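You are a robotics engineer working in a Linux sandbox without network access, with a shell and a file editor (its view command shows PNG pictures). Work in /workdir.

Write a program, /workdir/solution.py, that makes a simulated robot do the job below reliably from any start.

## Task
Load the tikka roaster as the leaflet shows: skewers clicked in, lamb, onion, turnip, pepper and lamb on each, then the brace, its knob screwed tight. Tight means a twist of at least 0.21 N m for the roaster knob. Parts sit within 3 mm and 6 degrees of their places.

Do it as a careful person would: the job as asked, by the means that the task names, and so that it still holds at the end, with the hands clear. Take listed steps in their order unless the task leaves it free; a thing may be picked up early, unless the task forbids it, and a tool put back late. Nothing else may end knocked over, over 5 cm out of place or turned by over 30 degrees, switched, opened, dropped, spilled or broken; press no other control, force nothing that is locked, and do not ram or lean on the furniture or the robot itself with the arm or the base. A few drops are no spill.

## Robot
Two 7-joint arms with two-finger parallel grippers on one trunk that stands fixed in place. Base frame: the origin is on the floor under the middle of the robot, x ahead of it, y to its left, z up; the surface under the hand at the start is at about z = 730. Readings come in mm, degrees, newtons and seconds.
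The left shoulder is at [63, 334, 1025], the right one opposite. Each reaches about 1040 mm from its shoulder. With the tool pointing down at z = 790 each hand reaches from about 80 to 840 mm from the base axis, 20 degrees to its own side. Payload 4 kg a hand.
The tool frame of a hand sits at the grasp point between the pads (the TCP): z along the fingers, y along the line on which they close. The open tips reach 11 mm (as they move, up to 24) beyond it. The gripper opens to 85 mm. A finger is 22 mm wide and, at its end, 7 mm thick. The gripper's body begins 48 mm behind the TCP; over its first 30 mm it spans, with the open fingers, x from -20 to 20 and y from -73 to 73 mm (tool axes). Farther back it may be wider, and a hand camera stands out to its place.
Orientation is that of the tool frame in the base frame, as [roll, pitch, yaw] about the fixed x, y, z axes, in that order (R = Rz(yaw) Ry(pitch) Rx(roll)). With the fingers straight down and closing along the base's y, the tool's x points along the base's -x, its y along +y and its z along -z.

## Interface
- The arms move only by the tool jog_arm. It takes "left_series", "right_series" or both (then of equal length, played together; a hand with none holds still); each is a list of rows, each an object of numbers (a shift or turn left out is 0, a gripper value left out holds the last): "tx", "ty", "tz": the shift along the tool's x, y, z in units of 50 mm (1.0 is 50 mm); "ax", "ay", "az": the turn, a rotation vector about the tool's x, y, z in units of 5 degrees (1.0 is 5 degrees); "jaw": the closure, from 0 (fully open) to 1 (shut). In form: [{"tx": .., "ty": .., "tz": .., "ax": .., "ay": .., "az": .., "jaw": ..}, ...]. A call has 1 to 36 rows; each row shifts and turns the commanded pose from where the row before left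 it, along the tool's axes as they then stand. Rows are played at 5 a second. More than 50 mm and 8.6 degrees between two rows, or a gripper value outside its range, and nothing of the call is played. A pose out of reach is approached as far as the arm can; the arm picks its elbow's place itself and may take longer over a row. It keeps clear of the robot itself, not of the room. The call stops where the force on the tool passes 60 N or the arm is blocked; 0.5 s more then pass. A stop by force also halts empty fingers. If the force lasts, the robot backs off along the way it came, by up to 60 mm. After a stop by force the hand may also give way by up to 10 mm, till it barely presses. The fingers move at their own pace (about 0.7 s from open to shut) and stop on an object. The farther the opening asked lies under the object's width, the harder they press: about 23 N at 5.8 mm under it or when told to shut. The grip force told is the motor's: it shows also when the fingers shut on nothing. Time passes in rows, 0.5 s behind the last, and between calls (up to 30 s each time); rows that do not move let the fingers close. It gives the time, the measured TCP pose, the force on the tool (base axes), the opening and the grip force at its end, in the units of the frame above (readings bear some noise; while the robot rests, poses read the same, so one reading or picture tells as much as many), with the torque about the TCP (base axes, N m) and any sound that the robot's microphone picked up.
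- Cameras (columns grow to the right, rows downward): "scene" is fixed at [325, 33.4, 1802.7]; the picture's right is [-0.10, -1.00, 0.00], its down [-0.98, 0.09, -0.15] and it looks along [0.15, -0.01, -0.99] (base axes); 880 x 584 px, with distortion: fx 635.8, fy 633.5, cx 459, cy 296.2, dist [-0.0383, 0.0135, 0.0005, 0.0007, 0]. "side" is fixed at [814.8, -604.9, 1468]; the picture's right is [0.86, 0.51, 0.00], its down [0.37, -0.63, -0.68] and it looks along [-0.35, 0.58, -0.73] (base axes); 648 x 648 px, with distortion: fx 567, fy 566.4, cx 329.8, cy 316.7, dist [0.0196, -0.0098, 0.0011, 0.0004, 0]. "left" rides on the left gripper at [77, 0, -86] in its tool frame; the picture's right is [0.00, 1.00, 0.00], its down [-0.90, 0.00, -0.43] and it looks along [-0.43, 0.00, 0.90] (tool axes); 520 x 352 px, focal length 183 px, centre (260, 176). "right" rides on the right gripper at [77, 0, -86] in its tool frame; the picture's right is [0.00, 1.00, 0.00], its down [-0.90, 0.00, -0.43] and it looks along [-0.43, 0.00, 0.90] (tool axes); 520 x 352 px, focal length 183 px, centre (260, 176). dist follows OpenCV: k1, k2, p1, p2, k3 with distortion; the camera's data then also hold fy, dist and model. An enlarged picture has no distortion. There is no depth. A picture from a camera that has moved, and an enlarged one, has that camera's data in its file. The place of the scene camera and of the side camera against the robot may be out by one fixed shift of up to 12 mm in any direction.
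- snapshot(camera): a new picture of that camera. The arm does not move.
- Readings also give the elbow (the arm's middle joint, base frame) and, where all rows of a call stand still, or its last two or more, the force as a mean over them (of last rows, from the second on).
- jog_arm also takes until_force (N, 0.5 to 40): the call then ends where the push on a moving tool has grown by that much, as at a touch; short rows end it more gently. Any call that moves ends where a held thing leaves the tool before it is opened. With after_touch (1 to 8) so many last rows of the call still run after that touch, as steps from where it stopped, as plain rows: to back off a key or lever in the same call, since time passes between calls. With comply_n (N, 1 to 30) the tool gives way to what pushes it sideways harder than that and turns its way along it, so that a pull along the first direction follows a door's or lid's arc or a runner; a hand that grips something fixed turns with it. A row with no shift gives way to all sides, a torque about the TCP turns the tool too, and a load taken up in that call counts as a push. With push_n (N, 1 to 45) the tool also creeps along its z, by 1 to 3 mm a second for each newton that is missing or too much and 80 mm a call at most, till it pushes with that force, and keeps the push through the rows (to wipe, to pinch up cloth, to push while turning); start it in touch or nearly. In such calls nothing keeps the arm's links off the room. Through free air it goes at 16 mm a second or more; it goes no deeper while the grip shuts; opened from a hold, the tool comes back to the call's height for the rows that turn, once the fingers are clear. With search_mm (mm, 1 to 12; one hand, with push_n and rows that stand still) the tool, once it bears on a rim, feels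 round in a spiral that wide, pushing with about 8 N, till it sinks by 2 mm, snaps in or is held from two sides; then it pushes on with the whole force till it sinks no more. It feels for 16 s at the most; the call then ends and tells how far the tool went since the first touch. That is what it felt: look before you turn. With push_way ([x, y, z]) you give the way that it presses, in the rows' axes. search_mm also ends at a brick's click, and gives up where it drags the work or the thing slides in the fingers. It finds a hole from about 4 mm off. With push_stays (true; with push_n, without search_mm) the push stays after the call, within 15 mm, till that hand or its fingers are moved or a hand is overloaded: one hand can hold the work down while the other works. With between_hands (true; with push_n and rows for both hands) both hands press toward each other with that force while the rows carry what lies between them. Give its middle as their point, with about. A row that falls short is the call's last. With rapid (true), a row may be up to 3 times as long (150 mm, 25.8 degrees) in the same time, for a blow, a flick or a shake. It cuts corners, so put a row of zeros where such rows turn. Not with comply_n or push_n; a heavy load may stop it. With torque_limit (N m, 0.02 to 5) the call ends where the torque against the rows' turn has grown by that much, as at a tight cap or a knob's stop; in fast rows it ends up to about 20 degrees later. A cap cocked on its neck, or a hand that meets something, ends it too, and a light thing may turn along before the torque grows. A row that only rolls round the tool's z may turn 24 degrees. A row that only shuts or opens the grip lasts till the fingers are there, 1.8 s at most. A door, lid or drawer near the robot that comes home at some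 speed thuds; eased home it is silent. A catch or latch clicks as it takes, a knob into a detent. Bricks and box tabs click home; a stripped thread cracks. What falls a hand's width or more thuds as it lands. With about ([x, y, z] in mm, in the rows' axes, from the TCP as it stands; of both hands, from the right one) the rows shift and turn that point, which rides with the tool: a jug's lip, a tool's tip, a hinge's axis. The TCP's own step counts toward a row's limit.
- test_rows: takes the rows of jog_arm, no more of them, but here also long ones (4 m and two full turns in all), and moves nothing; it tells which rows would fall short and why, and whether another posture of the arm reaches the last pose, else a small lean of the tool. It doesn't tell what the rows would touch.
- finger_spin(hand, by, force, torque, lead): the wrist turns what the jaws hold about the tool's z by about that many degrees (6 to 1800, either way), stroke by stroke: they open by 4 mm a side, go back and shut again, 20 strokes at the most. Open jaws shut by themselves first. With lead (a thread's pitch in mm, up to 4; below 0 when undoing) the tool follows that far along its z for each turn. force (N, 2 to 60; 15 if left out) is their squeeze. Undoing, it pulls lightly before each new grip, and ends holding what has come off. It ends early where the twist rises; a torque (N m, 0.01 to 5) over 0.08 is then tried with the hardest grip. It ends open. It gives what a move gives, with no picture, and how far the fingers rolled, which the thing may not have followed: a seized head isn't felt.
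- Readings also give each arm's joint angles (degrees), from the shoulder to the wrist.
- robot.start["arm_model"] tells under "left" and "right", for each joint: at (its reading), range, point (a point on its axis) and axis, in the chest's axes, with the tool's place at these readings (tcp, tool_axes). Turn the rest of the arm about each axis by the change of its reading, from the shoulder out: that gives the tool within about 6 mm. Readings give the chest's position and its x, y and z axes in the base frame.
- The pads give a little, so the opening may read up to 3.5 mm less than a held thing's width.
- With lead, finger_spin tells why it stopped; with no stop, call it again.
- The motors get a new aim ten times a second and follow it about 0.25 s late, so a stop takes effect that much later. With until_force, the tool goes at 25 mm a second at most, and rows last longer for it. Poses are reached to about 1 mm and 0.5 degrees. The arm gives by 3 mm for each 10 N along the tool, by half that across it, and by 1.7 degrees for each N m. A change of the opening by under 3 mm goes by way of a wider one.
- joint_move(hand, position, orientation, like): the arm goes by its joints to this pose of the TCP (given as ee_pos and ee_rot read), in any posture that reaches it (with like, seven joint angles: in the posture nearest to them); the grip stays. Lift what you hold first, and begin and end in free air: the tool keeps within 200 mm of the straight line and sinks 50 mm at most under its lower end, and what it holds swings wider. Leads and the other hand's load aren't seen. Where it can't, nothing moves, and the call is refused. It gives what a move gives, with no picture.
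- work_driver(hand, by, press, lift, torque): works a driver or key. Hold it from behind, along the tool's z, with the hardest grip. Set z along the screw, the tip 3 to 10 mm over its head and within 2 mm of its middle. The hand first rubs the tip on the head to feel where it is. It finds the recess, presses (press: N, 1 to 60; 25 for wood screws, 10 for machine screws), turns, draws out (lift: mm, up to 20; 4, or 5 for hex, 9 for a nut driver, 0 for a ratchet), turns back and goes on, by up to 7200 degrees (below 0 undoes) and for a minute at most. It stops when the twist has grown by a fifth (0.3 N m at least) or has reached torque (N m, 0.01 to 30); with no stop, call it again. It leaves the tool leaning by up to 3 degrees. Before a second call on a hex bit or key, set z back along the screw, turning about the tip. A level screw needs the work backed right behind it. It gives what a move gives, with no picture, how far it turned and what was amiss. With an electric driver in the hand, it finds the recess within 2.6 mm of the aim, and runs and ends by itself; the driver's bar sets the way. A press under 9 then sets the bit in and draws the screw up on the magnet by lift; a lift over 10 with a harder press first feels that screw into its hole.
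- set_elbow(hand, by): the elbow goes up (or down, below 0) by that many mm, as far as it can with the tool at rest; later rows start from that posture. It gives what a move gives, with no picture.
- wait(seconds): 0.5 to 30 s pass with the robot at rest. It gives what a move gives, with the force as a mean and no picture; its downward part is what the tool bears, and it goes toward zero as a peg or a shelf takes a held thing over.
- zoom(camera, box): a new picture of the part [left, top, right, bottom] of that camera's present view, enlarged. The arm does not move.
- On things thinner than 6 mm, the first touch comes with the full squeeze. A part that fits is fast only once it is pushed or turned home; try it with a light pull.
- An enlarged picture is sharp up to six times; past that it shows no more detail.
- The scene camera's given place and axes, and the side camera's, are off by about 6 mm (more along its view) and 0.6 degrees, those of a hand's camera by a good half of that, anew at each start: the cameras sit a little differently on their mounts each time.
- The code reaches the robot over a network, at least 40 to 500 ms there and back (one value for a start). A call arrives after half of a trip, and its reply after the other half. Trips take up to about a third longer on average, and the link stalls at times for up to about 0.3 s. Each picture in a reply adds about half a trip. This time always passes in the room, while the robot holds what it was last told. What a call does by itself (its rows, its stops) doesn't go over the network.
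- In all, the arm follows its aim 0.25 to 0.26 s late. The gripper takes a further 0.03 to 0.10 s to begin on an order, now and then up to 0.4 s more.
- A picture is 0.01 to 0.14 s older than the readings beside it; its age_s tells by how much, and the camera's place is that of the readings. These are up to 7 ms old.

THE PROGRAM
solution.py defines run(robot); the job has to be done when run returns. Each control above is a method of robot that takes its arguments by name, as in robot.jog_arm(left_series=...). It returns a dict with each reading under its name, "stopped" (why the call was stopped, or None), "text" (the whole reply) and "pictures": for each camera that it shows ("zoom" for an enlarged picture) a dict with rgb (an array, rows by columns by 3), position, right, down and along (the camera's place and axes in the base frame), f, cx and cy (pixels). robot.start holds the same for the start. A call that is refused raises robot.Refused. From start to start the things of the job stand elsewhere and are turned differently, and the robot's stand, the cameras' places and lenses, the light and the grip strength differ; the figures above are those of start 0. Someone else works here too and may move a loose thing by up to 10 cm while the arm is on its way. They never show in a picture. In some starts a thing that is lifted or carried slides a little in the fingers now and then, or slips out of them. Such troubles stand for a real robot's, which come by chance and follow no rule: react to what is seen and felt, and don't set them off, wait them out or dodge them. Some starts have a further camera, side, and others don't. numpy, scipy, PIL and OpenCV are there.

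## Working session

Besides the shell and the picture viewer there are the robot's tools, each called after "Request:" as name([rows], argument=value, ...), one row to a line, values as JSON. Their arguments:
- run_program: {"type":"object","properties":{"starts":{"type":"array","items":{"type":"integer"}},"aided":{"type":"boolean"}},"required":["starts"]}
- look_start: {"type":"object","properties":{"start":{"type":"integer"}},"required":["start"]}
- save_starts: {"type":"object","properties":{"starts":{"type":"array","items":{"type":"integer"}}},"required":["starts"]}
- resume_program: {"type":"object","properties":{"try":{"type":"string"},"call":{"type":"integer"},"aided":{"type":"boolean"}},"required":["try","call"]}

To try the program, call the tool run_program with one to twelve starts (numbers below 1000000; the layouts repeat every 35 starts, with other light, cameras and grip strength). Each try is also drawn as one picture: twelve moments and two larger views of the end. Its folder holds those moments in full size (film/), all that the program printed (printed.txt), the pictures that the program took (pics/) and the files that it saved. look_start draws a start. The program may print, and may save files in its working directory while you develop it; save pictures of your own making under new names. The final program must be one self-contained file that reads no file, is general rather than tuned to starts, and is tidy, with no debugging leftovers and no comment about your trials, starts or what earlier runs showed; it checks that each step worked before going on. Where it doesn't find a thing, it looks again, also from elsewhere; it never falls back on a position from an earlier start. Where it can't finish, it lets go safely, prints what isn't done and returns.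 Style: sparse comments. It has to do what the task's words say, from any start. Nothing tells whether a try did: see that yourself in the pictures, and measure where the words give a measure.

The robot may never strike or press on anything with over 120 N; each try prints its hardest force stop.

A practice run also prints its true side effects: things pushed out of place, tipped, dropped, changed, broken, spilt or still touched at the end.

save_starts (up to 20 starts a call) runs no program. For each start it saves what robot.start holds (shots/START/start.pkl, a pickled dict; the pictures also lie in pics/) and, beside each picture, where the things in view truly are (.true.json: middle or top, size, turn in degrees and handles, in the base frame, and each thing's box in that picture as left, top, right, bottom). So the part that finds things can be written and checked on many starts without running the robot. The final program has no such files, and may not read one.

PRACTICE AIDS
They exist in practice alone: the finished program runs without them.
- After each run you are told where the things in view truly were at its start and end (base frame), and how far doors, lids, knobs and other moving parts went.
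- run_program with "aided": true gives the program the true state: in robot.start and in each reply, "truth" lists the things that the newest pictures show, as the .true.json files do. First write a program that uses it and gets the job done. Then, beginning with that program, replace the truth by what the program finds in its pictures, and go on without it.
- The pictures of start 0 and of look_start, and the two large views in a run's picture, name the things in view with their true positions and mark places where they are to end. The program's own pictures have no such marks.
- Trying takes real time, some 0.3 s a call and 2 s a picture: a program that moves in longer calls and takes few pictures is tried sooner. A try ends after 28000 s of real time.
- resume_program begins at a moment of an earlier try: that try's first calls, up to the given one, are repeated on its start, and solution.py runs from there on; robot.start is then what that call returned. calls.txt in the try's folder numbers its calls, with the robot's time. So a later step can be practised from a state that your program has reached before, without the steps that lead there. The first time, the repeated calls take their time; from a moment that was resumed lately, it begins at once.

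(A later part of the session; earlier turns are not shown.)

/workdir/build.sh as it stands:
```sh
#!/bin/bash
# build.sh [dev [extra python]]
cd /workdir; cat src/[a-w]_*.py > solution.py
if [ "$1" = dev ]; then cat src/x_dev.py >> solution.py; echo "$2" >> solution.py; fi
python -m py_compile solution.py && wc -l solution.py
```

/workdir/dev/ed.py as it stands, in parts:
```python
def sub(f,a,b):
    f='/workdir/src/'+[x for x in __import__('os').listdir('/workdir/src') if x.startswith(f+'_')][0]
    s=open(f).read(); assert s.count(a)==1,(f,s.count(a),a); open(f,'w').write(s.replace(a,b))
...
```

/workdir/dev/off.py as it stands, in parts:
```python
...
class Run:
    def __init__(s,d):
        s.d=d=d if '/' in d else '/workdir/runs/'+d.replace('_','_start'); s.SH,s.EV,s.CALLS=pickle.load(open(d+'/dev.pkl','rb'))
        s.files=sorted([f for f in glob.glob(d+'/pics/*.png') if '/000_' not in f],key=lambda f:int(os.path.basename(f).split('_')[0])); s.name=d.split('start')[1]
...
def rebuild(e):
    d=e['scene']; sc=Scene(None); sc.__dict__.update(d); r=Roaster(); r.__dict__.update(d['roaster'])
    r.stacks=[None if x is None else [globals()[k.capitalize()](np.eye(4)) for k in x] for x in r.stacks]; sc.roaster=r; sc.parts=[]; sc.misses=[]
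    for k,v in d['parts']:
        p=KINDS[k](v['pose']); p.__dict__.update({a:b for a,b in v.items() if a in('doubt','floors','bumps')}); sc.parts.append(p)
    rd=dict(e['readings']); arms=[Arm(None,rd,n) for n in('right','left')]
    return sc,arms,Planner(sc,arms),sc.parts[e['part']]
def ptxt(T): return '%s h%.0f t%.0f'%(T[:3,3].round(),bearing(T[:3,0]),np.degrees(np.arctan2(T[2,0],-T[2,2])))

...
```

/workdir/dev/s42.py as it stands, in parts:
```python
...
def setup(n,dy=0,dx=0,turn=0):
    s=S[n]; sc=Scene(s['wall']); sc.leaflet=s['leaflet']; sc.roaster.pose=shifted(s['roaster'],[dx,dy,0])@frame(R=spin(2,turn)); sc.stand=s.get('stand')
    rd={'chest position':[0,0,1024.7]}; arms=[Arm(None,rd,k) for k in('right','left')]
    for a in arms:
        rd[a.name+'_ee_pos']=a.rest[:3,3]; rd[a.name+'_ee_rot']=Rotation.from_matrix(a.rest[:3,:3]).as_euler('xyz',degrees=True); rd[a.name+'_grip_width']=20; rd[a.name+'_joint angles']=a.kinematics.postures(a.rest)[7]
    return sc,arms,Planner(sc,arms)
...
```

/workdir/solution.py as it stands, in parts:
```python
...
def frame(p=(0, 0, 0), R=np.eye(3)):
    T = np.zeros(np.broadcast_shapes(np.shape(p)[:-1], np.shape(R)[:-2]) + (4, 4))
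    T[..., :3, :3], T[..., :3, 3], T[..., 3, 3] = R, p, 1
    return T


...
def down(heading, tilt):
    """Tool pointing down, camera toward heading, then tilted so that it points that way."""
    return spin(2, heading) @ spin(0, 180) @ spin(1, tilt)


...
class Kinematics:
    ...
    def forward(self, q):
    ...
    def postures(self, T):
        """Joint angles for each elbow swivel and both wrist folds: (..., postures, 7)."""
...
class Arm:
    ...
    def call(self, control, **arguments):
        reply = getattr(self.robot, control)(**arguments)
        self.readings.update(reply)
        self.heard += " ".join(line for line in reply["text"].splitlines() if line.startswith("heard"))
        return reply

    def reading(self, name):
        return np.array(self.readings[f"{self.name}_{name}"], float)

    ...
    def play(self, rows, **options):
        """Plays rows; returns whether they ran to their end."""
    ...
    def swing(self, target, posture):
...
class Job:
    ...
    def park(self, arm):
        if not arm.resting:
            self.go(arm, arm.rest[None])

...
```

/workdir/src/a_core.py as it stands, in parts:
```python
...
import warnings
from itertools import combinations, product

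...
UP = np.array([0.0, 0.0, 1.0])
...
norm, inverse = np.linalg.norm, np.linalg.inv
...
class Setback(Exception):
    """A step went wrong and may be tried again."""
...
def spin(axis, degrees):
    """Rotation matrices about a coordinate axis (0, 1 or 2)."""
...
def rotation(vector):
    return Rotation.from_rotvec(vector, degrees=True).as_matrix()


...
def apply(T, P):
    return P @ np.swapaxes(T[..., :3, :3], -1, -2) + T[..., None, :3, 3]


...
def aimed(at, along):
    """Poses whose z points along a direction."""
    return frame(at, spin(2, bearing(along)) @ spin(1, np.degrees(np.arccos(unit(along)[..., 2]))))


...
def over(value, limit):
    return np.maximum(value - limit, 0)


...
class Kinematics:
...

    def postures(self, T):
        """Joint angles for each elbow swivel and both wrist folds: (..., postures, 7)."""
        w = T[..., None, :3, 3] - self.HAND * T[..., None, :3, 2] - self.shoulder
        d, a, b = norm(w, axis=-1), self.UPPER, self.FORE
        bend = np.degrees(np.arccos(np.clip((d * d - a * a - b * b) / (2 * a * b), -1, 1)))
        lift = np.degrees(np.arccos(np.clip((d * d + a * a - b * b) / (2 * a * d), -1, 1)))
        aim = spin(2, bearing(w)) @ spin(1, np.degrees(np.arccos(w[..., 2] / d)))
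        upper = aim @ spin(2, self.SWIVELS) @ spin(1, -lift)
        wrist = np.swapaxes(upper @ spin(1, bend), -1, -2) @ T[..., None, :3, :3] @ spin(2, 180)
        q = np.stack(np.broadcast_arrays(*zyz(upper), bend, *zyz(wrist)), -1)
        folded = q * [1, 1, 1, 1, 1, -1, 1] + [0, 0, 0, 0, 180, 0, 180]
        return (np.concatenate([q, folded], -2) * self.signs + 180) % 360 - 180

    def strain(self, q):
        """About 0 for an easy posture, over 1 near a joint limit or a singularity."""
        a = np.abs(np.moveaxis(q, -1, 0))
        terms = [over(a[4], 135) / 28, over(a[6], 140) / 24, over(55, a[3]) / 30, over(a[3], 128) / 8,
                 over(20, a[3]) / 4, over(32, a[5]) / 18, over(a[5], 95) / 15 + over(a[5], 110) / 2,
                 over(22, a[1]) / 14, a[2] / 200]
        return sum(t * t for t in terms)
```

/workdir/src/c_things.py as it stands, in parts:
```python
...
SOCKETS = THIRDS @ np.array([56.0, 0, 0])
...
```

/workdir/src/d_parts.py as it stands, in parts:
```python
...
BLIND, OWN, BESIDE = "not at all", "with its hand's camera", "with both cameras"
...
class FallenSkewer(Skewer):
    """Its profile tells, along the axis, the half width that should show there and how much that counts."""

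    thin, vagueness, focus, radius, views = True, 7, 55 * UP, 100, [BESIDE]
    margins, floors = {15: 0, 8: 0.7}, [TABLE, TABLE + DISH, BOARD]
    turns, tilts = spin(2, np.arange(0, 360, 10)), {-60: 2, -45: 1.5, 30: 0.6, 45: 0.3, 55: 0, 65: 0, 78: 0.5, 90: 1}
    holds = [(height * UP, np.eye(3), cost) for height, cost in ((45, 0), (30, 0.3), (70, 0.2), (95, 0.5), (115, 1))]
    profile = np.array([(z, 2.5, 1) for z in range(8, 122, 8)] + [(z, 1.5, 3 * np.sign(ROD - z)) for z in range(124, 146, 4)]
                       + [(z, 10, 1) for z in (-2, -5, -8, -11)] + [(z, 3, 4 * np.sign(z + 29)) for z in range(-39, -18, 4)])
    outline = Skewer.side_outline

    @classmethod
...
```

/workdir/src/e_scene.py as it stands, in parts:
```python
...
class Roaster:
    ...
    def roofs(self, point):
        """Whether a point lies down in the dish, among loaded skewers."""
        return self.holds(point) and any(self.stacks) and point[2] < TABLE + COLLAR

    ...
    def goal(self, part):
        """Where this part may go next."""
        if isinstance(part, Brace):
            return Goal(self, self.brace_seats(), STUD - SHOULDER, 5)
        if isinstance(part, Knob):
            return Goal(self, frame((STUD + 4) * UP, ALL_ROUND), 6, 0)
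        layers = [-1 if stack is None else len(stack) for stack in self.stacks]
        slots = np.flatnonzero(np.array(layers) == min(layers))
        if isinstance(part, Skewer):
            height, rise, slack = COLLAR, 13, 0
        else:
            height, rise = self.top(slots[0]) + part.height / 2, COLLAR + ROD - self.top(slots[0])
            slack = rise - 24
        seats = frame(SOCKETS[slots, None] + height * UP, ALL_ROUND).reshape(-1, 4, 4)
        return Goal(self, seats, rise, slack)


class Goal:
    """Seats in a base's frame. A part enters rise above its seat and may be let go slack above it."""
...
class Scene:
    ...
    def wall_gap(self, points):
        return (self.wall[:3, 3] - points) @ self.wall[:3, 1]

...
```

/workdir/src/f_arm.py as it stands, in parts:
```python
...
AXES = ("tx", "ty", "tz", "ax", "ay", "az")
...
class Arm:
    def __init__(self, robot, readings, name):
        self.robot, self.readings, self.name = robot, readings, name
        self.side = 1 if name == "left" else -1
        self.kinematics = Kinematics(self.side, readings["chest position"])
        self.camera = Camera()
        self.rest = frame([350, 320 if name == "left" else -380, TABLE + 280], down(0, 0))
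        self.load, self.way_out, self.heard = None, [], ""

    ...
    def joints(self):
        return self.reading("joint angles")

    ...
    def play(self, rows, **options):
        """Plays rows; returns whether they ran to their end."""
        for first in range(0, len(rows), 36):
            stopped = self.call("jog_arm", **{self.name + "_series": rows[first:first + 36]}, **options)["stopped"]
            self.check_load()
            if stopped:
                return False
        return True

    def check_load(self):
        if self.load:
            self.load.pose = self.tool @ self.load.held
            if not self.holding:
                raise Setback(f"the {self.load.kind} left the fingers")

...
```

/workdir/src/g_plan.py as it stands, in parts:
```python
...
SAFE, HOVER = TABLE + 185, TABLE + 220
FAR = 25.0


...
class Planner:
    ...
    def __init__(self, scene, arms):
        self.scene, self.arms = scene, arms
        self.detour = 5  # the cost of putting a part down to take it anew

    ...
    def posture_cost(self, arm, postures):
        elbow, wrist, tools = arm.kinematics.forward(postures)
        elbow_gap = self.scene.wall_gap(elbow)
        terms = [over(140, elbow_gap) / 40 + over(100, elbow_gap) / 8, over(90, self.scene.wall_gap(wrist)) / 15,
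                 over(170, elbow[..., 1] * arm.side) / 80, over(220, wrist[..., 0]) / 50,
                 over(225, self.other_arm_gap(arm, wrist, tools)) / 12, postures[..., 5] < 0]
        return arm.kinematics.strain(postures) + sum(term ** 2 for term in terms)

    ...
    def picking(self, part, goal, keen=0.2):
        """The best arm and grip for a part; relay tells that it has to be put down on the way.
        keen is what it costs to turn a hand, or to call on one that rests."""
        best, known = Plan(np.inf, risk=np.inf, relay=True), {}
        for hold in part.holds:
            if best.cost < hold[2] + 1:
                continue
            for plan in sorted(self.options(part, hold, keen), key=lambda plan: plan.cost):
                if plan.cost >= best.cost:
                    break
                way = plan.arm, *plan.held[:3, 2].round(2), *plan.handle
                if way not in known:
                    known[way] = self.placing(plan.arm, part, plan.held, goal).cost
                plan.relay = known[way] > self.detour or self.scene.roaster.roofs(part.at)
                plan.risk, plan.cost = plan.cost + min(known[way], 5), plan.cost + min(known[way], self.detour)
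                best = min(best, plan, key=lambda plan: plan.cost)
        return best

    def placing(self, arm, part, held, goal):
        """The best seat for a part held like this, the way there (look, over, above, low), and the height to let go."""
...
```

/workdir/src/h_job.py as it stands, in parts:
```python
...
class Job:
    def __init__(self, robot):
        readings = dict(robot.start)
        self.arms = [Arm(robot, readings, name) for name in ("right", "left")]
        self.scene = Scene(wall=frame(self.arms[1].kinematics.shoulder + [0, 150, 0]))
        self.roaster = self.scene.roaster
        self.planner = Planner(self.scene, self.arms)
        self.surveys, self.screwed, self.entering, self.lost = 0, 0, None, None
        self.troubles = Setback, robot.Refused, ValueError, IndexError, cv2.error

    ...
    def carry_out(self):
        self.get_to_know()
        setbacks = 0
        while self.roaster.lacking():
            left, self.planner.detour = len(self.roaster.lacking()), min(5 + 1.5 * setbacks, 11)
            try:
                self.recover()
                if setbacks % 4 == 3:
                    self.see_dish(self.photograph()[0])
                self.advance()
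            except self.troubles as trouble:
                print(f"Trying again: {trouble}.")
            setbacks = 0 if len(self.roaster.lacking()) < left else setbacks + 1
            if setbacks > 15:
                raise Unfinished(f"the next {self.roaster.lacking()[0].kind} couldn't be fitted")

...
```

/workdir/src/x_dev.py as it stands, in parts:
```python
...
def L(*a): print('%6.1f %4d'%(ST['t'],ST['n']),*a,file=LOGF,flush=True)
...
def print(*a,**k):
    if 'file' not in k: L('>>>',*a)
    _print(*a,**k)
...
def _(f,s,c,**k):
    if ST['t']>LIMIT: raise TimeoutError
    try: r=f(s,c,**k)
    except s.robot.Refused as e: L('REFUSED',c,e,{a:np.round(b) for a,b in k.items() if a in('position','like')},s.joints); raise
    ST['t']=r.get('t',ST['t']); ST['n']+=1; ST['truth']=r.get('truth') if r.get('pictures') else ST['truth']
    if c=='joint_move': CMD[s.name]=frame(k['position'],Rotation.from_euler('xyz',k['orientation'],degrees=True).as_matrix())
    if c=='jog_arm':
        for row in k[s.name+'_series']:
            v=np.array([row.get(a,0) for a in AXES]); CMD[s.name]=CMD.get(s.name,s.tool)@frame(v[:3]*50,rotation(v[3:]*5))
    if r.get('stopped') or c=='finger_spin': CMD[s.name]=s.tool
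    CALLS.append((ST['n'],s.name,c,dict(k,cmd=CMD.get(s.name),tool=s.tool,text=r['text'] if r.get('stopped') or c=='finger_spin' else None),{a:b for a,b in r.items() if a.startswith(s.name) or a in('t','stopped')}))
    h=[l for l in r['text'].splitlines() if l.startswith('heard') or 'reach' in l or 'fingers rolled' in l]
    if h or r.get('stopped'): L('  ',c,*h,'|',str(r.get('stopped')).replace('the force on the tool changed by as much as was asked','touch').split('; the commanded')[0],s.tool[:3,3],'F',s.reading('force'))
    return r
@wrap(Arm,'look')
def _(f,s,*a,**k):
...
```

```bash
cd /workdir; grep -v "swing\|route\|roaster q\|watching" runs/033_start32/log.txt | awk '$1>=195' | grep -v "SURVEY\|locate knob" | awk '/picking/{p=$0; next} {if(p){print p; p=""}; print}' | cut -c1-150 | head -120
```

```text
 199.3  118 FORCED DROP skewer [292.9  89.4 965.7]
 200.4  119    jog_arm heard: thud | None [ 292.2   87.  1071.6] F [-0.2  0.8  0.5]
 200.4  119 >>> Trying again: the skewer left the fingers.
 201.6  120 LOOK skewer [293.2  89.3 965.8]
 224.7  133   found FallenSkewer[324   3 735]0.7 Skewer[ 712 -180  762]0.0 pic 36 38s
 224.7  133 CHOOSE Skewer [ 712.  -180.   761.7] doubt 0.00 lean 0 left 19
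 224.7  133   picking skewer cost 1.27 r [ 710.4 -180.4  867.5] h15 t12 open 20 held [-20.4   0.  103.9] skew 0  1.8s
 241.9  142   locate skewer True [ 709.3 -180.9  761.8] d [-2.7 -0.9  0.1] lean 3 [0.84, 0.89, 0.0]  pic 42
 241.9  142   picking skewer cost 0.56 r [ 703.  -181.7  867.4] h15 t15 open 20 held [-20.4   0.  103.9] skew 0  2.6s
 245.4  145   locate skewer True [ 709.4 -181.   761.8] d [ 0.1 -0.1  0.1] lean 2 [0.7, 0.9, 0.0]  pic 43
 245.4  145   picking skewer cost 0.54 r [ 703.3 -182.3  867.5] h15 t14 open 20 held [-20.4   0.  103.9] skew -0  2.4s
 252.3  149   at grip off [-0.5 -0.   1.8]
 253.6  150   grasp skewer w 4.8 F 35.1 force [ 0.3  0.3 -0.2]
 261.6  152   glide 1 dq 25 off 12 miss 2.4 [ 393.    27.7 1070.8] h70 t12
 280.4  162    jog_arm heard: snap | stopped in row 22 (right hand): touch [361.8  56.2 870.2] F [ 0.2 -0.3  0.6]
 280.4  162   enter skewer True r [362.4  55.9 870.3] h70 t12 want 0 got -0.1 side [ 1.1 -0.2] [-0.6  0.3] F [ 0.2 -0.3  0.6] sq 35
 285.1  166   confirm skewer True [0.68, 0.76] pic 46
 285.1  166 CHOOSE FallenSkewer [292.2  47.2 738.6] doubt 0.71 lean 93 left 18
 285.1  166   picking skewer cost 11.11 r [333.4 -10.7 755.6] h-55 t-3 open 13 held [-70.    0.   21.2] skew 0 RELAY 12.3s
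 297.0  172   locate skewer True [293.4  46.7 741. ] d [ 1.2 -0.5  2.4] lean 91 [0.46]  pic 49
 297.0  172   picking skewer cost 8.25 r [348.6 -30.9 755.3] h-55 t-1 open 20 held [-95.   -0.   16.2] skew 0 RELAY 15.3s
 308.3  175   locate skewer True [293.4  46.8 741.1] d [0.  0.1 0. ] lean 92 [0.92]  pic 50
 308.3  175   picking skewer cost 8.52 r [348.5 -31.1 755.3] h-55 t-2 open 20 held [-95.   -0.   16.8] skew 0 RELAY 9.9s
 322.6  179    jog_arm | stopped in row 6 (right hand): touch [348.1 -31.  754.3] F [0.1 0.4 1.1]
 323.5  180   at grip off [-1.1 -0.8 -0.8]
 324.9  181   grasp skewer w 5.0 F 35.4 force [-0.5 -0.4  0.8]
 328.4  182 PUTDOWN skewer
 341.2  188   follow skewer 2 SLID d [-1.4  0.   3.7] turn [-0.   1.4  0. ] []  pic 52
 346.2  189   picking skewer cost 8.30 r [531.8  -6.5 755.3] h-145 t-2 open 20 held [-45.   -0.   15.5] skew 0 RELAY 6.0s
 416.4  221 stock ske[489 -54]0.4 lam[714 420]0.1 lam[510 290]0.1 lam[384 334]0.1 lam[324 388]0.2 lam[580 252]0.2 lam[636 134]0.3 oni[418 -64]0.2 oni[
 416.4  221 CHOOSE FallenSkewer [489.3 -54.3 750.4] doubt 0.42 lean 99 left 18
 416.4  221   picking skewer cost 3.84 l [515.8 -22.9 754.3] h-130 t54 open 20 held [21.2 -0.  35.4] skew -0  4.6s
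 447.2  229   locate skewer False [489.2 -54.7 744. ] d [-0.1 -0.4 -6.4] lean 94 [1.48]  pic 67
 447.2  229 >>> Trying again: the skewer isn't where it was seen.
 447.2  229 LOOK skewer [524.4 -12.8 742.1]
 474.9  245   found FallenSkewer[524 -11 740]0.7 pic 68 30s
 474.9  245 CHOOSE FallenSkewer [489.6 -53.2 747.3] doubt 0.70 lean 97 left 18
 474.9  245   picking skewer cost 8.42 l [517.6 -19.1 754.6] h-130 t52 open 20 held [21.2  0.  39.4] skew 0  7.6s
 498.3  253   locate skewer False [488.2 -54.9 742.7] d [-1.4 -1.7 -4.6] lean 94 [1.44]  pic 74
 498.3  253 >>> Trying again: the skewer isn't where it was seen.
 522.7  276 LOOK skewer [524.2 -11.1 740.3]
 543.5  290   found FallenSkewer[524 -11 740]0.9 pic 87 23s
 568.6  311 stock ske[489 -54]0.4 ske[ 672 -169]0.8 lam[712 416]0.1 lam[328 386]0.3 lam[580 246]0.3 lam[508 284]0.3 lam[384 336]0.4 lam[636 134]0.4 on
 568.6  311 CHOOSE FallenSkewer [ 672.  -169.1  793.9] doubt 0.78 lean 51 left 18
 568.6  311   picking skewer cost 2.23 l [ 671.4 -131.4  829.9] h80 t-20 open 20 held [-22.5   0.   47. ] skew 0  28.5s
 609.2  317   locate skewer True [ 675.9 -183.6  742.8] d [  3.9 -14.6 -51.2] lean 91 [1.61]  pic 105
 609.2  317   picking skewer cost 9.60 l [ 675.9 -121.7  758.2] h-77 t46 open 20 held [31.8  0.  55.3] skew 0  19.5s
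 643.2  321   locate skewer True [ 676.  -190.8  742.2] d [ 0.2 -7.2 -0.5] lean 91 [0.9]  pic 106
 643.2  321   picking skewer cost 10.92 l [ 672.1 -106.3  755.8] h-87 t46 open 20 held [49.5  0.  69.9] skew 0  16.2s
 666.9  325    jog_arm | stopped in row 4 (left hand): touch [ 671.6 -106.1  763.7] F [0.4 0.2 1.7]
 667.8  326   at grip off [-0.4  0.2  7.9]
 670.1  328   grasp skewer w 20.0 F 0.0 force [0.1 0.6 0.7]
 670.1  328 >>> Trying again: the fingers missed the skewer.
 703.5  355 stock ske[489 -54]0.4 ske[ 676 -191]0.9 lam[714 416]0.1 lam[510 288]0.2 lam[324 390]0.2 lam[384 334]0.2 lam[636 134]0.3 lam[580 250]0.3 la
 744.4  379 stock ske[489 -54]0.4 ske[ 676 -191]0.9 lam[510 292]0.1 lam[712 414]0.1 lam[384 334]0.2 lam[580 250]0.2 lam[326 386]0.2 lam[634 134]0.3 on
 744.4  379 CHOOSE FallenSkewer [489.5 -53.6 747.2] doubt 0.92 lean 97 left 18
 744.4  379   picking skewer cost 11.18 l [517.4 -19.4 754.8] h-130 t52 open 20 held [21.2 -0.  39.5] skew 0  4.3s
 779.3  387   locate skewer False [488.9 -54.6 747.4] d [-0.6 -1.   0.2] lean 97 [1.33]  pic 133
 779.3  387 >>> Trying again: the skewer isn't where it was seen.
 779.3  387 LOOK skewer [524.1 -11.4 740.5]
 807.3  403   found FallenSkewer[524 -11 740]1.2 FallenSkewer[ 674 -136  746]1.1 pic 134 19s
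 830.8  424 stock ske[489 -53]0.4 ske[ 676 -184]0.8 lam[712 416]0.1 lam[326 390]0.2 lam[384 336]0.3 lam[634 134]0.3 lam[580 250]0.3 lam[506 288]0.3 la
 830.8  424 CHOOSE FallenSkewer [ 676.4 -183.8  741.6] doubt 1.05 lean 88 left 18
 830.8  424   picking skewer cost 7.22 l [669.2 -78.  756.1] h-86 t43 open 20 held [67.2  0.  83.4] skew 0  6.5s
 865.1  430   locate skewer True [ 675.  -207.3  745.3] d [ -1.4 -23.5   3.7] lean 89 [1.0]  pic 152
 865.1  430   picking skewer cost 9.49 l [671.  -98.4 760.5] h-88 t44 open 20 held [67.2  0.  87.1] skew 0  14.2s
 884.9  433   locate skewer True [ 675.3 -233.4  744.6] d [  0.3 -26.1  -0.7] lean 84 [1.04]  pic 153
 884.9  433   picking skewer cost 4.29 l [ 670.1 -112.2  765.7] h-88 t39 open 20 held [81.3  0.  92.4] skew 0  15.1s
 910.5  437   at grip off [0.4 0.5 0.4]
 913.0  439   grasp skewer w 20.3 F 0.0 force [ 0.2 -0.1  0.1]
 913.0  439 >>> Trying again: the fingers missed the skewer.
 941.7  464 stock ske[489 -53]0.4 ske[ 675 -233]1.0 lam[714 416]0.2 lam[328 388]0.2 lam[580 248]0.3 lam[508 288]0.3 lam[384 336]0.4 lam[636 134]0.4 on
 981.3  487 stock ske[489 -53]0.4 ske[ 675 -233]1.0 lam[714 416]0.1 lam[512 288]0.1 lam[324 390]0.2 lam[384 336]0.2 lam[580 250]0.3 lam[636 134]0.3 la
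 981.3  487 CHOOSE FallenSkewer [489.5 -53.4 747.1] doubt 1.17 lean 97 left 18
 981.3  487   picking skewer cost 14.19 l [517.5 -19.2 754.6] h-129 t52 open 20 held [21.2  0.  39.5] skew 0  3.3s
1010.9  493   locate skewer False [489.4 -53.9 749.1] d [-0.1 -0.5  2. ] lean 96 [1.48]  pic 180
1010.9  493 >>> Trying again: the skewer isn't where it was seen.
1037.1  517 LOOK skewer [524.1 -11.2 740.2]
1059.5  531   found FallenSkewer[524 -11 741]1.4 FallenSkewer[ 673 -179  751]1.3 pic 193 18s
1082.3  552 stock ske[490 -53]0.4 ske[ 675 -190]0.8 ske[ 675 -233]1.0 lam[712 416]0.1 lam[326 390]0.2 lam[384 336]0.3 lam[634 134]0.3 lam[506 288]0.3 
1082.3  552 CHOOSE FallenSkewer [ 674.9 -190.4  747.3] doubt 1.03 lean 88 left 18
1082.3  552   picking skewer cost 5.68 l [666.4 -87.4 758.5] h-96 t43 open 20 held [67.2 -0.  79.4] skew 0  7.9s
1115.5  558   locate skewer True [ 676.  -235.8  743.1] d [  1.1 -45.4  -4.2] lean 91 [0.88]  pic 211
1115.5  558   picking skewer cost 13.79 l [ 669.2 -106.1  755.8] h-87 t46 open 20 held [ 81.3   0.  102.1] skew 0  10.2s
1136.9  561   locate skewer True [ 675.4 -235.8  743.8] d [-0.6  0.   0.6] lean 91 [0.96]  pic 212
1136.9  561   picking skewer cost 13.42 l [ 669.2 -106.5  755.8] h-87 t46 open 20 held [ 81.3  -0.  101.5] skew 0  11.9s
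1156.4  563    jog_arm | stopped in row 7 (left hand): touch [ 670.  -106.2  763.3] F [-0.4  0.3  1.9]
1157.4  564   at grip off [0.8 0.3 7.6]
1159.7  566   grasp skewer w 20.0 F 0.2 force [-0.4  0.4 -0.1]
1159.7  566 >>> Trying again: the fingers missed the skewer.
1187.8  590 stock ske[490 -53]0.4 ske[486 -57]0.8 ske[ 675 -236]1.0 lam[712 416]0.1 lam[328 386]0.2 lam[582 248]0.2 lam[636 134]0.4 lam[508 286]0.4 la
1187.8  590 CHOOSE FallenSkewer [485.7 -57.2 748.3] doubt 0.75 lean 10 left 18
1187.8  590   picking skewer cost 1.79 l [486.5 -62.2 800.1] h-89 t20 open 20 held [-22.5   0.   47. ] skew 0  15.8s
1224.3  596   locate skewer True [486.3 -60.1 766.9] d [ 0.5 -3.  18.6] lean 7 [0.3, 0.91]  pic 227
1224.3  596   picking skewer cost 1.52 l [491.  -59.6 818.7] h-86 t26 open 20 held [-22.5   0.   47. ] skew 0  16.6s
1246.6  599   locate skewer True [486.9 -59.6 762.7] d [ 0.7  0.5 -4.1] lean 7 [0.32, 0.85]  pic 228
1246.6  599   picking skewer cost 1.49 l [492.3 -58.8 814.5] h-86 t26 open 20 held [-22.5   0.   47. ] skew 0  13.4s
1269.6  603   at grip off [ 0.3  0.1 -0.5]
1272.1  605   grasp skewer w 20.1 F 0.0 force [ 0.  -0.2 -0.5]
1272.1  605 >>> Trying again: the fingers missed the skewer.
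1300.1  630 stock ske[490 -53]0.4 ske[487 -60]0.9 ske[ 675 -236]1.0 lam[714 416]0.1 lam[510 288]0.2 lam[324 388]0.2 lam[384 334]0.2 lam[580 250]0.3 la
1338.3  654 stock ske[489 -54]0.4 ske[487 -60]0.9 ske[ 675 -236]1.0 lam[714 420]0.1 lam[384 334]0.1 lam[324 386]0.2 lam[508 286]0.2 lam[580 250]0.2 la
1338.3  654 CHOOSE FallenSkewer [486.9 -59.6 762.7] doubt 1.10 lean 7 left 18
1338.3  654   picking skewer cost 1.65 l [488.4 -62.2 814.7] h-10 t23 open 20 held [-22.5   0.   47. ] skew 0  17.5s
1374.6  660   locate skewer True [485.  -59.1 750.3] d [ -1.9   0.5 -12.5] lean 6 [0.33, 0.84]  pic 255
1374.6  660   picking skewer cost 1.94 l [483.9 -63.6 802.1] h-12 t26 open 20 held [-22.5  -0.   47. ] skew 0  19.7s
1399.6  663   locate skewer True [484.4 -59.8 746.7] d [-0.6 -0.7 -3.5] lean 6 [0.3, 0.87]  pic 256
1399.6  663   picking skewer cost 2.20 l [483.9 -63.3 798.7] h-11 t26 open 20 held [-22.5  -0.   47. ] skew 0  23.5s
1432.8  667   at grip off [ 0.1 -0.2 -0.2]
1435.3  669   grasp skewer w 20.2 F 0.0 force [-0.3  0.2  0.1]
1435.3  669 >>> Trying again: the fingers missed the skewer.
1464.2  694 stock ske[489 -54]0.4 ske[ 656 -177]0.7 ske[484 -60]0.9 ske[ 675 -236]1.0 lam[712 416]0.1 lam[326 390]0.2 lam[634 134]0.3 lam[506 286]0.3 
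1464.2  694 CHOOSE FallenSkewer [ 655.8 -176.9  796. ] doubt 0.71 lean 50 left 18
1464.2  694   picking skewer cost 2.00 l [ 646.2 -141.   832.5] h100 t-20 open 20 held [-22.5   0.   47. ] skew 0  7.6s
1502.1  700   locate skewer True [ 677.8 -221.7  739.6] d [ 22.1 -44.8 -56.4] lean 88 [1.55]  pic 271
1502.1  700   picking skewer cost 14.91 l [671.3 -92.1 758.5] h-76 t43 open 20 held [ 81.3   0.  102.9] skew -0  10.1s
1536.4  704   locate skewer True [ 675.2 -228.7  744.3] d [-2.6 -7.   4.7] lean 91 [0.99]  pic 272
1536.4  704   picking skewer cost 16.50 l [ 673.5 -117.   758.1] h-78 t46 open 20 held [67.2 -0.  90.4] skew 0  12.5s
1558.9  708    jog_arm | stopped in row 6 (left hand): touch [ 673.2 -117.7  761.2] F [0.1 0.4 1.7]
1559.8  709   at grip off [-0.2 -0.9  3.1]
```

View /workdir/runs/033_start32/film.png

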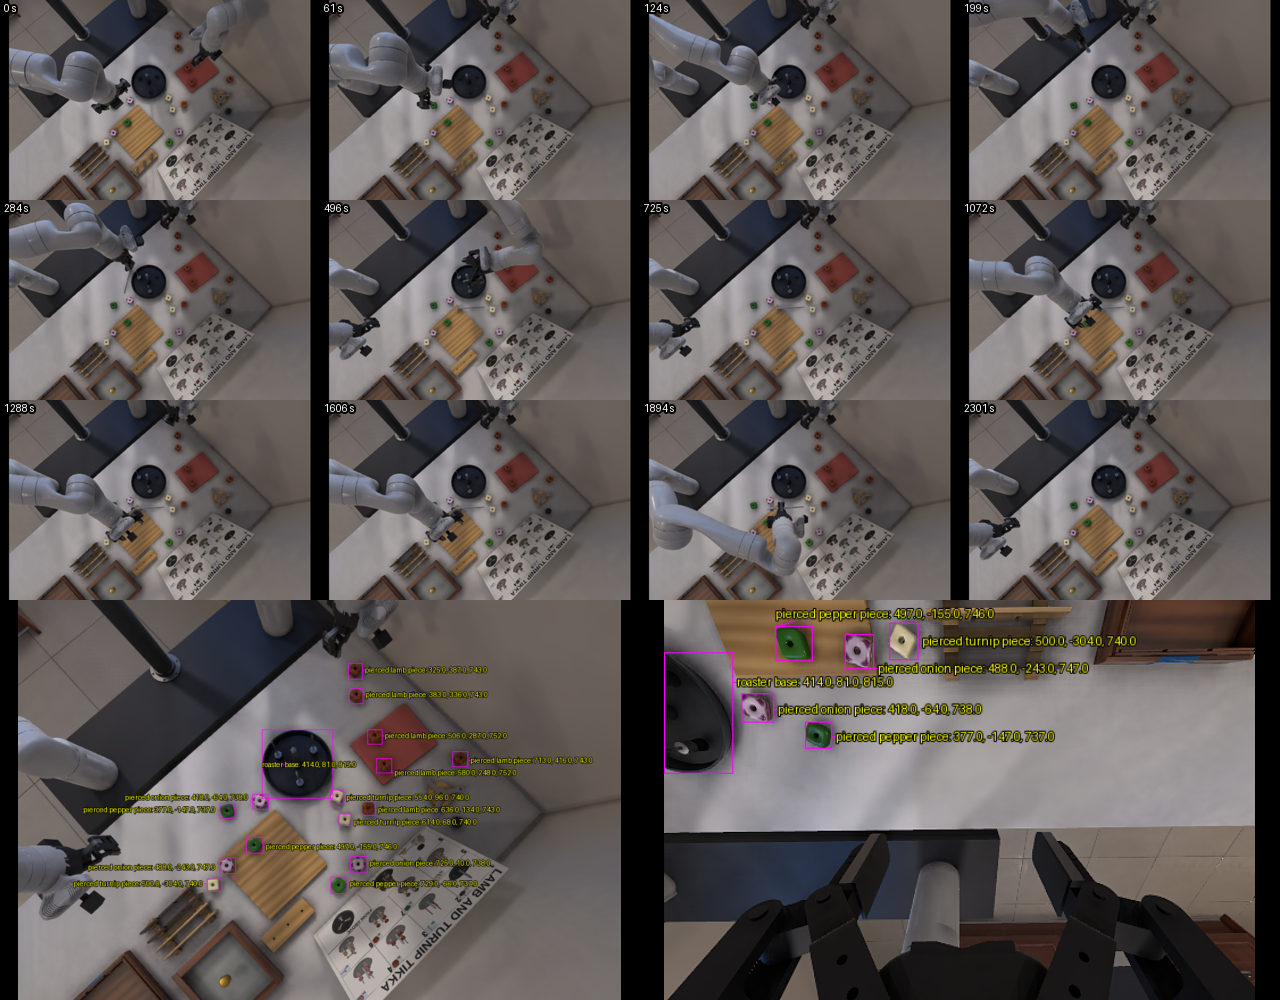

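```bash
cd /workdir; cat src/[a-w]_*.py > solution.py; cat >> solution.py <<'E'

def run(robot):
    np.set_printoptions(suppress=True,precision=1,linewidth=200)
    job=Job(robot); arm=job.arms[1]; K=arm.kinematics
    job.park(job.arms[0])
    for T,sws in ((frame([560,60,990],down(-70,25)),(-30,-15,-7,12)),(frame([470,200,960],down(-70,22)),(-8,))):
      for sw in sws:
        K.SWIVELS=np.array([float(sw)]); q=K.postures(T)[0]
        arm.swing(T,q); t0=arm.tool; print('sw',sw,arm.joints,arm.reading('elbow'),K.forward(arm.joints)[0],arm.readings['t'])
        try:
            r=arm.call('set_elbow',hand='left',by=100)
        except robot.Refused as e: print('REFUSED',e); continue
        print('  ->',arm.joints,arm.reading('elbow'),(arm.tool-t0)[:3,3],r['t'],r['stopped'],[l for l in r['text'].splitlines() if 'elbow' in l and '[' not in l])
        arm.play([{}]); print('  ->',arm.joints,(arm.tool-t0)[:3,3])
E
```

```text
(no output)
```

Request:
run_program(starts=[23])

```text
start 23: the program ran to its end; ended at 39 s after 22 calls; force stops 0; side effects: none; picture: runs/034_start23/film.png
truly, at the start (base frame, mm): roaster base middle [570.0, 75.0, 815.0], turned -93.0 degrees; pierced lamb piece middle [396.0, 334.0, 743.0], turned -89.0 degrees; pierced lamb piece middle [550.0, 361.0, 752.0], turned -178.0 degrees; pierced lamb piece middle [872.0, 295.0, 743.0], turned -43.0 degrees; pierced onion piece middle [769.0, -260.0, 738.0], turned 73.0 degrees; pierced onion piece middle [658.0, -213.0, 747.0], turned 65.0 degrees; pierced onion piece middle [402.0, 39.0, 738.0], turned 5.0 degrees; pierced turnip piece middle [415.0, 155.0, 740.0], turned 150.0 degrees; pierced turnip piece middle [537.0, -112.0, 749.0], turned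 36.0 degrees; pierced turnip piece middle [729.0, 55.0, 740.0], turned -137.0 degrees; pierced pepper piece middle [523.0, -299.0, 737.0], turned -41.0 degrees; pierced pepper piece middle [284.0, -178.0, 737.0], turned -38.0 degrees; pierced pepper piece middle [401.0, -50.0, 737.0], turned 94.0 degrees; pierced lamb piece middle [708.0, -9.0, 743.0], turned 171.0 degrees; pierced lamb piece middle [640.0, 383.0, 747.0], turned -176.0 degrees; pierced lamb piece middle [386.0, 99.0, 743.0], turned -76.0 degrees
truly, at the end (base frame, mm): roaster base middle [570.0, 75.0, 815.0], turned -93.0 degrees; pierced lamb piece middle [396.0, 334.0, 743.0], turned -89.0 degrees; pierced lamb piece middle [550.0, 361.0, 752.0], turned -178.0 degrees; pierced lamb piece middle [872.0, 295.0, 743.0], turned -43.0 degrees; pierced onion piece middle [769.0, -260.0, 738.0], turned 73.0 degrees; pierced onion piece middle [658.0, -213.0, 747.0], turned 65.0 degrees; pierced onion piece middle [402.0, 39.0, 738.0], turned 5.0 degrees; pierced turnip piece middle [415.0, 155.0, 740.0], turned 150.0 degrees; pierced turnip piece middle [537.0, -112.0, 749.0], turned 36.0 degrees; pierced turnip piece middle [729.0, 55.0, 740.0], turned -137.0 degrees; pierced pepper piece middle [523.0, -299.0, 737.0], turned -41.0 degrees; pierced pepper piece middle [284.0, -178.0, 737.0], turned -38.0 degrees; pierced pepper piece middle [401.0, -50.0, 737.0], turned 94.0 degrees; pierced lamb piece middle [708.0, -9.0, 743.0], turned 171.0 degrees; pierced lamb piece middle [640.0, 383.0, 747.0], turned -176.0 degrees; pierced lamb piece middle [386.0, 99.0, 743.0], turned -76.0 degrees
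sw -30 [-11.7  35.8 -49.5  86.2  12.6  49.6  36.3] [ 295.4  387.4 1367.2] [ 301.   379.9 1366. ] 17.2
  -> [  4.1  28.8 -21.1  86.7 -11.5  49.6  55.1] [ 262.9  320.3 1394.9] [ 0.  -0.2  0. ] 19.1 None []
  -> [  4.1  28.9 -21.1  86.7 -11.4  49.6  55.1] [ 0.1 -0.1 -0.1]
sw -15 [  0.1  30.  -27.6  86.5  -6.6  49.2  51.3] [ 269.3  337.2 1390.8] [ 270.4  329.6 1389.1] 22.1
  -> [  5.2  28.6 -19.2  86.8 -12.8  49.8  56.1] [ 259.5  316.2 1392.4] [ 0.  -0.1  0.1] 23.5 None []
  -> [  5.2  28.6 -19.2  86.8 -12.8  49.8  56.1] [0. 0. 0.]
sw -7 [  8.2  28.  -14.5  86.9 -16.1  50.3  58.7] [ 253.1  308.8 1399. ] [ 255.5  301.8 1396.2] 26.2
  -> [  8.2  28.  -14.5  86.9 -16.1  50.3  58.7] [ 253.1  308.8 1399. ] [ 0.   0.  -0.1] 27.2 None []
  -> [  8.2  28.  -14.5  86.9 -16.1  50.3  58.7] [0. 0. 0.]
sw 12 [ 32.3  27.7  22.2  87.8 -37.3  57.2  74.6] [ 228.4  229.7 1395.4] [ 225.3  225.5 1397.3] 31.5
  -> [ 32.3  27.7  22.2  87.8 -37.3  57.2  74.6] [ 228.4  229.7 1395.4] [ 0.   0.  -0.1] 32.5 None []
  -> [ 32.3  27.7  22.2  87.8 -37.3  57.2  74.6] [ 0.   0.  -0.1]
sw -8 [-15.9  17.8 -24.4 109.  -17.   45.9  74.1] [ 181.1  370.4 1427.5] [ 183.7  365.2 1425.4] 37.3
  -> [-15.9  17.8 -24.4 109.  -17.   45.9  74.1] [ 181.1  370.4 1427.5] [0. 0. 0.] 38.3 None []
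  -> [-15.9  17.8 -24.4 109.  -17.   45.9  74.1] [-0.1  0.   0.1]
```

```bash
cd /workdir; cp dev/solution_032_clean.py solution.py
```

```text
(no output)
```

```bash
cd /workdir/dev; export OMP_NUM_THREADS=1 OPENBLAS_NUM_THREADS=1; cat ed.py; cat > e34.py <<'E'
from ed import *
sub('a','from itertools import combinations, product','from itertools import accumulate, combinations, product')
sub('a','    def postures(self, T):','    def postures(self, T, swivels=SWIVELS):')
sub('a','spin(2, self.SWIVELS) @','spin(2, swivels) @')
sub('a','''    def strain(self, q):''','''    def drift(self, q, steps):
        """The postures through which jogged steps of the tool lead: the joints move as little as they can."""
        way, tools = [q], list(accumulate([self.forward(q)[2], *steps], np.matmul))
        for options in self.postures(np.array(tools[1:]), np.arange(-90, 90, 0.25)):
            way.append(options[norm(options - way[-1], axis=-1).argmin()])
        return np.array(way)

    def strain(self, q):''')
sub('f','''    def __init__(self, robot, readings, name):
        self.robot, self.readings, self.name = robot, readings, name
''','''    def __init__(self, robot, readings, name, wall_gap):
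        self.robot, self.readings, self.name, self.wall_gap = robot, readings, name, wall_gap
''')
sub('f','''        for first in range(0, len(rows), 36):
            stopped = self.call("jog_arm", **{self.name + "_series": rows[first:first + 36]}, **options)["stopped"]
            self.check_load()
            if stopped:
                return False
        return True
''','''        while rows:
            count = self.clear_of_wall(rows[:36], 105)
            if not count:
                self.call("set_elbow", hand=self.name, by=100)
                count = self.clear_of_wall(rows[:36], 78)
            if not count:
                raise Setback(f"the {self.name} elbow would touch the wall")
            stopped = self.call("jog_arm", **{self.name + "_series": rows[:count]}, **options)["stopped"]
            self.check_load()
            if stopped:
                return False
            rows = rows[count:]
        return True

    def clear_of_wall(self, rows, gap):
        """How many of the rows can be played before the elbow comes within a gap of the wall at the left."""
        if self.name == "right":
            return len(rows)
        steps = np.array([[row.get(axis, 0.0) for axis in AXES] for row in rows])
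        way = self.kinematics.drift(self.joints, frame(50 * steps[:, :3], rotation(5 * steps[:, 3:])))
        room = self.wall_gap(self.kinematics.forward(way)[0])
        return int(np.append(room[1:] < min(gap, room[0] - 2), True).argmax())
''')
sub('g','over(140, elbow_gap) / 40 + over(100, elbow_gap) / 8','over(140, elbow_gap) / 40 + over(115, elbow_gap) / 8')
sub('g','''                plan.relay = known[way] > self.detour or self.scene.roaster.roofs(part.at)
                plan.risk, plan.cost = plan.cost + min(known[way], 5), plan.cost + min(known[way], self.detour)
''','''                plan.relay = known[way] > AWKWARD or self.scene.roaster.roofs(part.at)
                plan.risk = plan.cost + min(known[way], AWKWARD)
                plan.cost += self.detour if known[way] > AWKWARD else known[way]
''')
sub('g','FAR = 25.0\n','FAR, AWKWARD = 25.0, 5\n')
sub('g','self.detour = 5  #','self.detour = AWKWARD  #')
sub('h','min(5 + 1.5 * setbacks, 11)','AWKWARD + 1.5 * min(setbacks, 4)')
sub('h','''        self.arms = [Arm(robot, readings, name) for name in ("right", "left")]
        self.scene = Scene(wall=frame(self.arms[1].kinematics.shoulder + [0, 150, 0]))
''','''        self.scene = Scene(wall=frame(Kinematics(1, readings["chest position"]).shoulder + [0, 150, 0]))
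        self.arms = [Arm(robot, readings, name, self.scene.wall_gap) for name in ("right", "left")]
''')
sub('e','''        return Goal(self, seats, rise, slack)
''','''        goal = Goal(self, seats, rise, slack)
        if isinstance(part, Skewer):  # the socket by the wall comes first: few grips reach it past other skewers
            left = (self.pose @ seats)[:, 1, 3]
            goal.costs += (left.max() - left) / 70
        return goal
''')
sub('d','thin, vagueness, focus, radius, views = True, 7, 55 * UP, 100, [BESIDE]','thin, vagueness, off_centre, focus, radius, views = True, 7, 3, 55 * UP, 100, [BESIDE]')
E
python e34.py; sed -i "s/Arm(None,rd,n) for/Arm(None,rd,n,sc.wall_gap) for/" off.py; sed -i "s/Arm(None,rd,k) for/Arm(None,rd,k,sc.wall_gap) for/" s42.py
cat > s44.py <<'E'
from s42 import *
for n in (23,31,26):
  sc,arms,P=setup(n); far=apply(sc.roaster.pose,SOCKETS)[:,1].argmax()
  for free in ([0,1,2],[far]):
    sc.roaster.stacks=[None if i in free else [] for i in range(3)]
    for hd in (-75,20,130):
        part=FallenSkewer(aimed(np.array([405,-119,740.]),spin(2,hd)@[1,0,-0.045])); sc.parts=[part]; t=time.time()
        p=P.picking(part,sc.roaster.goal(part),0); q=P.placing(p.arm,part,p.held,sc.roaster.goal(part))
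        print(n,free,hd,'cost %.1f'%p.cost,p.arm.name,ptxt(p.path[2]),'relay',p.relay,'placing %.1f'%q.cost,ptxt(q.path[3]),'%.1fs'%(time.time()-t))
sc,arms,P=setup(23); t=time.time(); print(arms[1].clear_of_wall([{'ty':0.1}]*36,105),arms[1].clear_of_wall([{'ty':-0.1}]*36,105),arms[1].clear_of_wall([{'jaw':0.1},{}],305),time.time()-t)
E
python s44.py
```

```text
def sub(f,a,b):
    f='/workdir/src/'+[x for x in __import__('os').listdir('/workdir/src') if x.startswith(f+'_')][0]
    s=open(f).read(); assert s.count(a)==1,(f,s.count(a),a); open(f,'w').write(s.replace(a,b))
def cut(f,a,b,new):
    """replace from the start of a up to (not including) b"""
    f='/workdir/src/'+[x for x in __import__('os').listdir('/workdir/src') if x.startswith(f+'_')][0]
    s=open(f).read(); assert s.count(a)==1,(f,s.count(a),a); i=s.index(a); j=len(s) if b is None else s.index(b,i+1); open(f,'w').write(s[:i]+new+s[j:])
23 [0, 1, 2] -75 cost 4.2 right [ 418. -169.  757.] h-75 t-28 relay False placing 1.3 [519.  59. 813.] h102 t65 3.0s
23 [0, 1, 2] 20 cost 4.4 right [ 449. -103.  757.] h20 t-15 relay False placing 1.3 [519.  59. 809.] h102 t78 4.0s
23 [0, 1, 2] 130 cost 4.4 right [375. -83. 757.] h130 t-15 relay False placing 1.3 [519.  59. 809.] h102 t78 2.7s
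23 [np.int64(0)] -75 cost 8.0 right [ 418. -169.  757.] h-75 t-28 relay True placing 50.8 [600. 103. 813.] h87 t65 3.0s
23 [np.int64(0)] 20 cost 7.1 left [ 455. -101.  757.] h-160 t33 relay False placing 1.1 [588. 137. 815.] h132 t-60 4.2s
23 [np.int64(0)] 130 cost 6.6 left [370. -78. 757.] h-50 t33 relay False placing 1.1 [588. 137. 815.] h132 t-60 4.0s
31 [0, 1, 2] -75 cost 4.2 right [ 418. -169.  757.] h-75 t-28 relay False placing 1.3 [521. 179. 813.] h105 t65 2.4s
31 [0, 1, 2] 20 cost 4.3 right [ 449. -103.  757.] h20 t-15 relay False placing 1.3 [521. 180. 809.] h105 t78 2.5s
31 [0, 1, 2] 130 cost 4.4 right [375. -83. 757.] h130 t-15 relay False placing 1.3 [521. 180. 809.] h105 t78 2.4s
31 [np.int64(1)] -75 cost 8.0 right [ 418. -169.  757.] h-75 t-28 relay True placing 50.7 [600. 227. 813.] h90 t65 2.9s
31 [np.int64(1)] 20 cost 6.7 left [ 441. -106.  757.] h-160 t33 relay False placing 1.0 [586. 260. 800.] h135 t-60 3.2s
31 [np.int64(1)] 130 cost 6.2 left [370. -78. 757.] h-50 t33 relay False placing 0.7 [586. 261. 815.] h135 t-60 3.5s
26 [0, 1, 2] -75 cost 4.2 right [ 418. -169.  757.] h-75 t-28 relay False placing 1.2 [604.  58. 813.] h99 t65 2.4s
26 [0, 1, 2] 20 cost 4.3 right [ 449. -103.  757.] h20 t-15 relay False placing 1.3 [604.  59. 809.] h99 t78 4.0s
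26 [0, 1, 2] 130 cost 4.4 right [375. -83. 757.] h130 t-15 relay False placing 1.3 [604.  59. 809.] h99 t78 3.3s
26 [np.int64(1)] -75 cost 6.0 right [ 419. -173.  757.] h-75 t-38 relay False placing 2.5 [504. 126. 817.] h24 t55 3.7s
26 [np.int64(1)] 20 cost 6.6 left [ 454. -101.  757.] h20 t-28 relay False placing 3.2 [504. 126. 813.] h24 t65 4.1s
26 [np.int64(1)] 130 cost 6.2 left [369. -76. 757.] h130 t-38 relay False placing 2.3 [504. 126. 817.] h24 t55 3.1s
36 36 2 0.025979042053222656
```

```bash
cd /workdir; ls runs/033_start32; python - <<'E'
p='src/x_dev.py'; s=open(p).read()
s=s.replace("""    if r.get('stopped') or c=='finger_spin': CMD[s.name]=s.tool
""","""    if r.get('stopped') or c=='finger_spin': CMD[s.name]=s.tool
    if s.name=='left' and c in('jog_arm','joint_move','set_elbow'):
        g=s.wall_gap(s.kinematics.forward(s.joints)[0])
        if c=='set_elbow' or g<100: L('  ELBOW',c,'gap %.0f -> %.0f'%(ST.get('gap',0),g),ptxt(s.tool),s.joints.round())
        ST['gap']=g
""")
open(p,'w').write(s)
E
awk 'length>125' src/[a-h]_*.py; cp -r src dev/src_035; ./build.sh dev "LIMIT=2000; DROPS.update(skewer=2); ONLY.append(Skewer)"
```

```text
calls.txt
dev.pkl
film.png
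log.txt
printed.txt
solution.py
2534 solution.py
```

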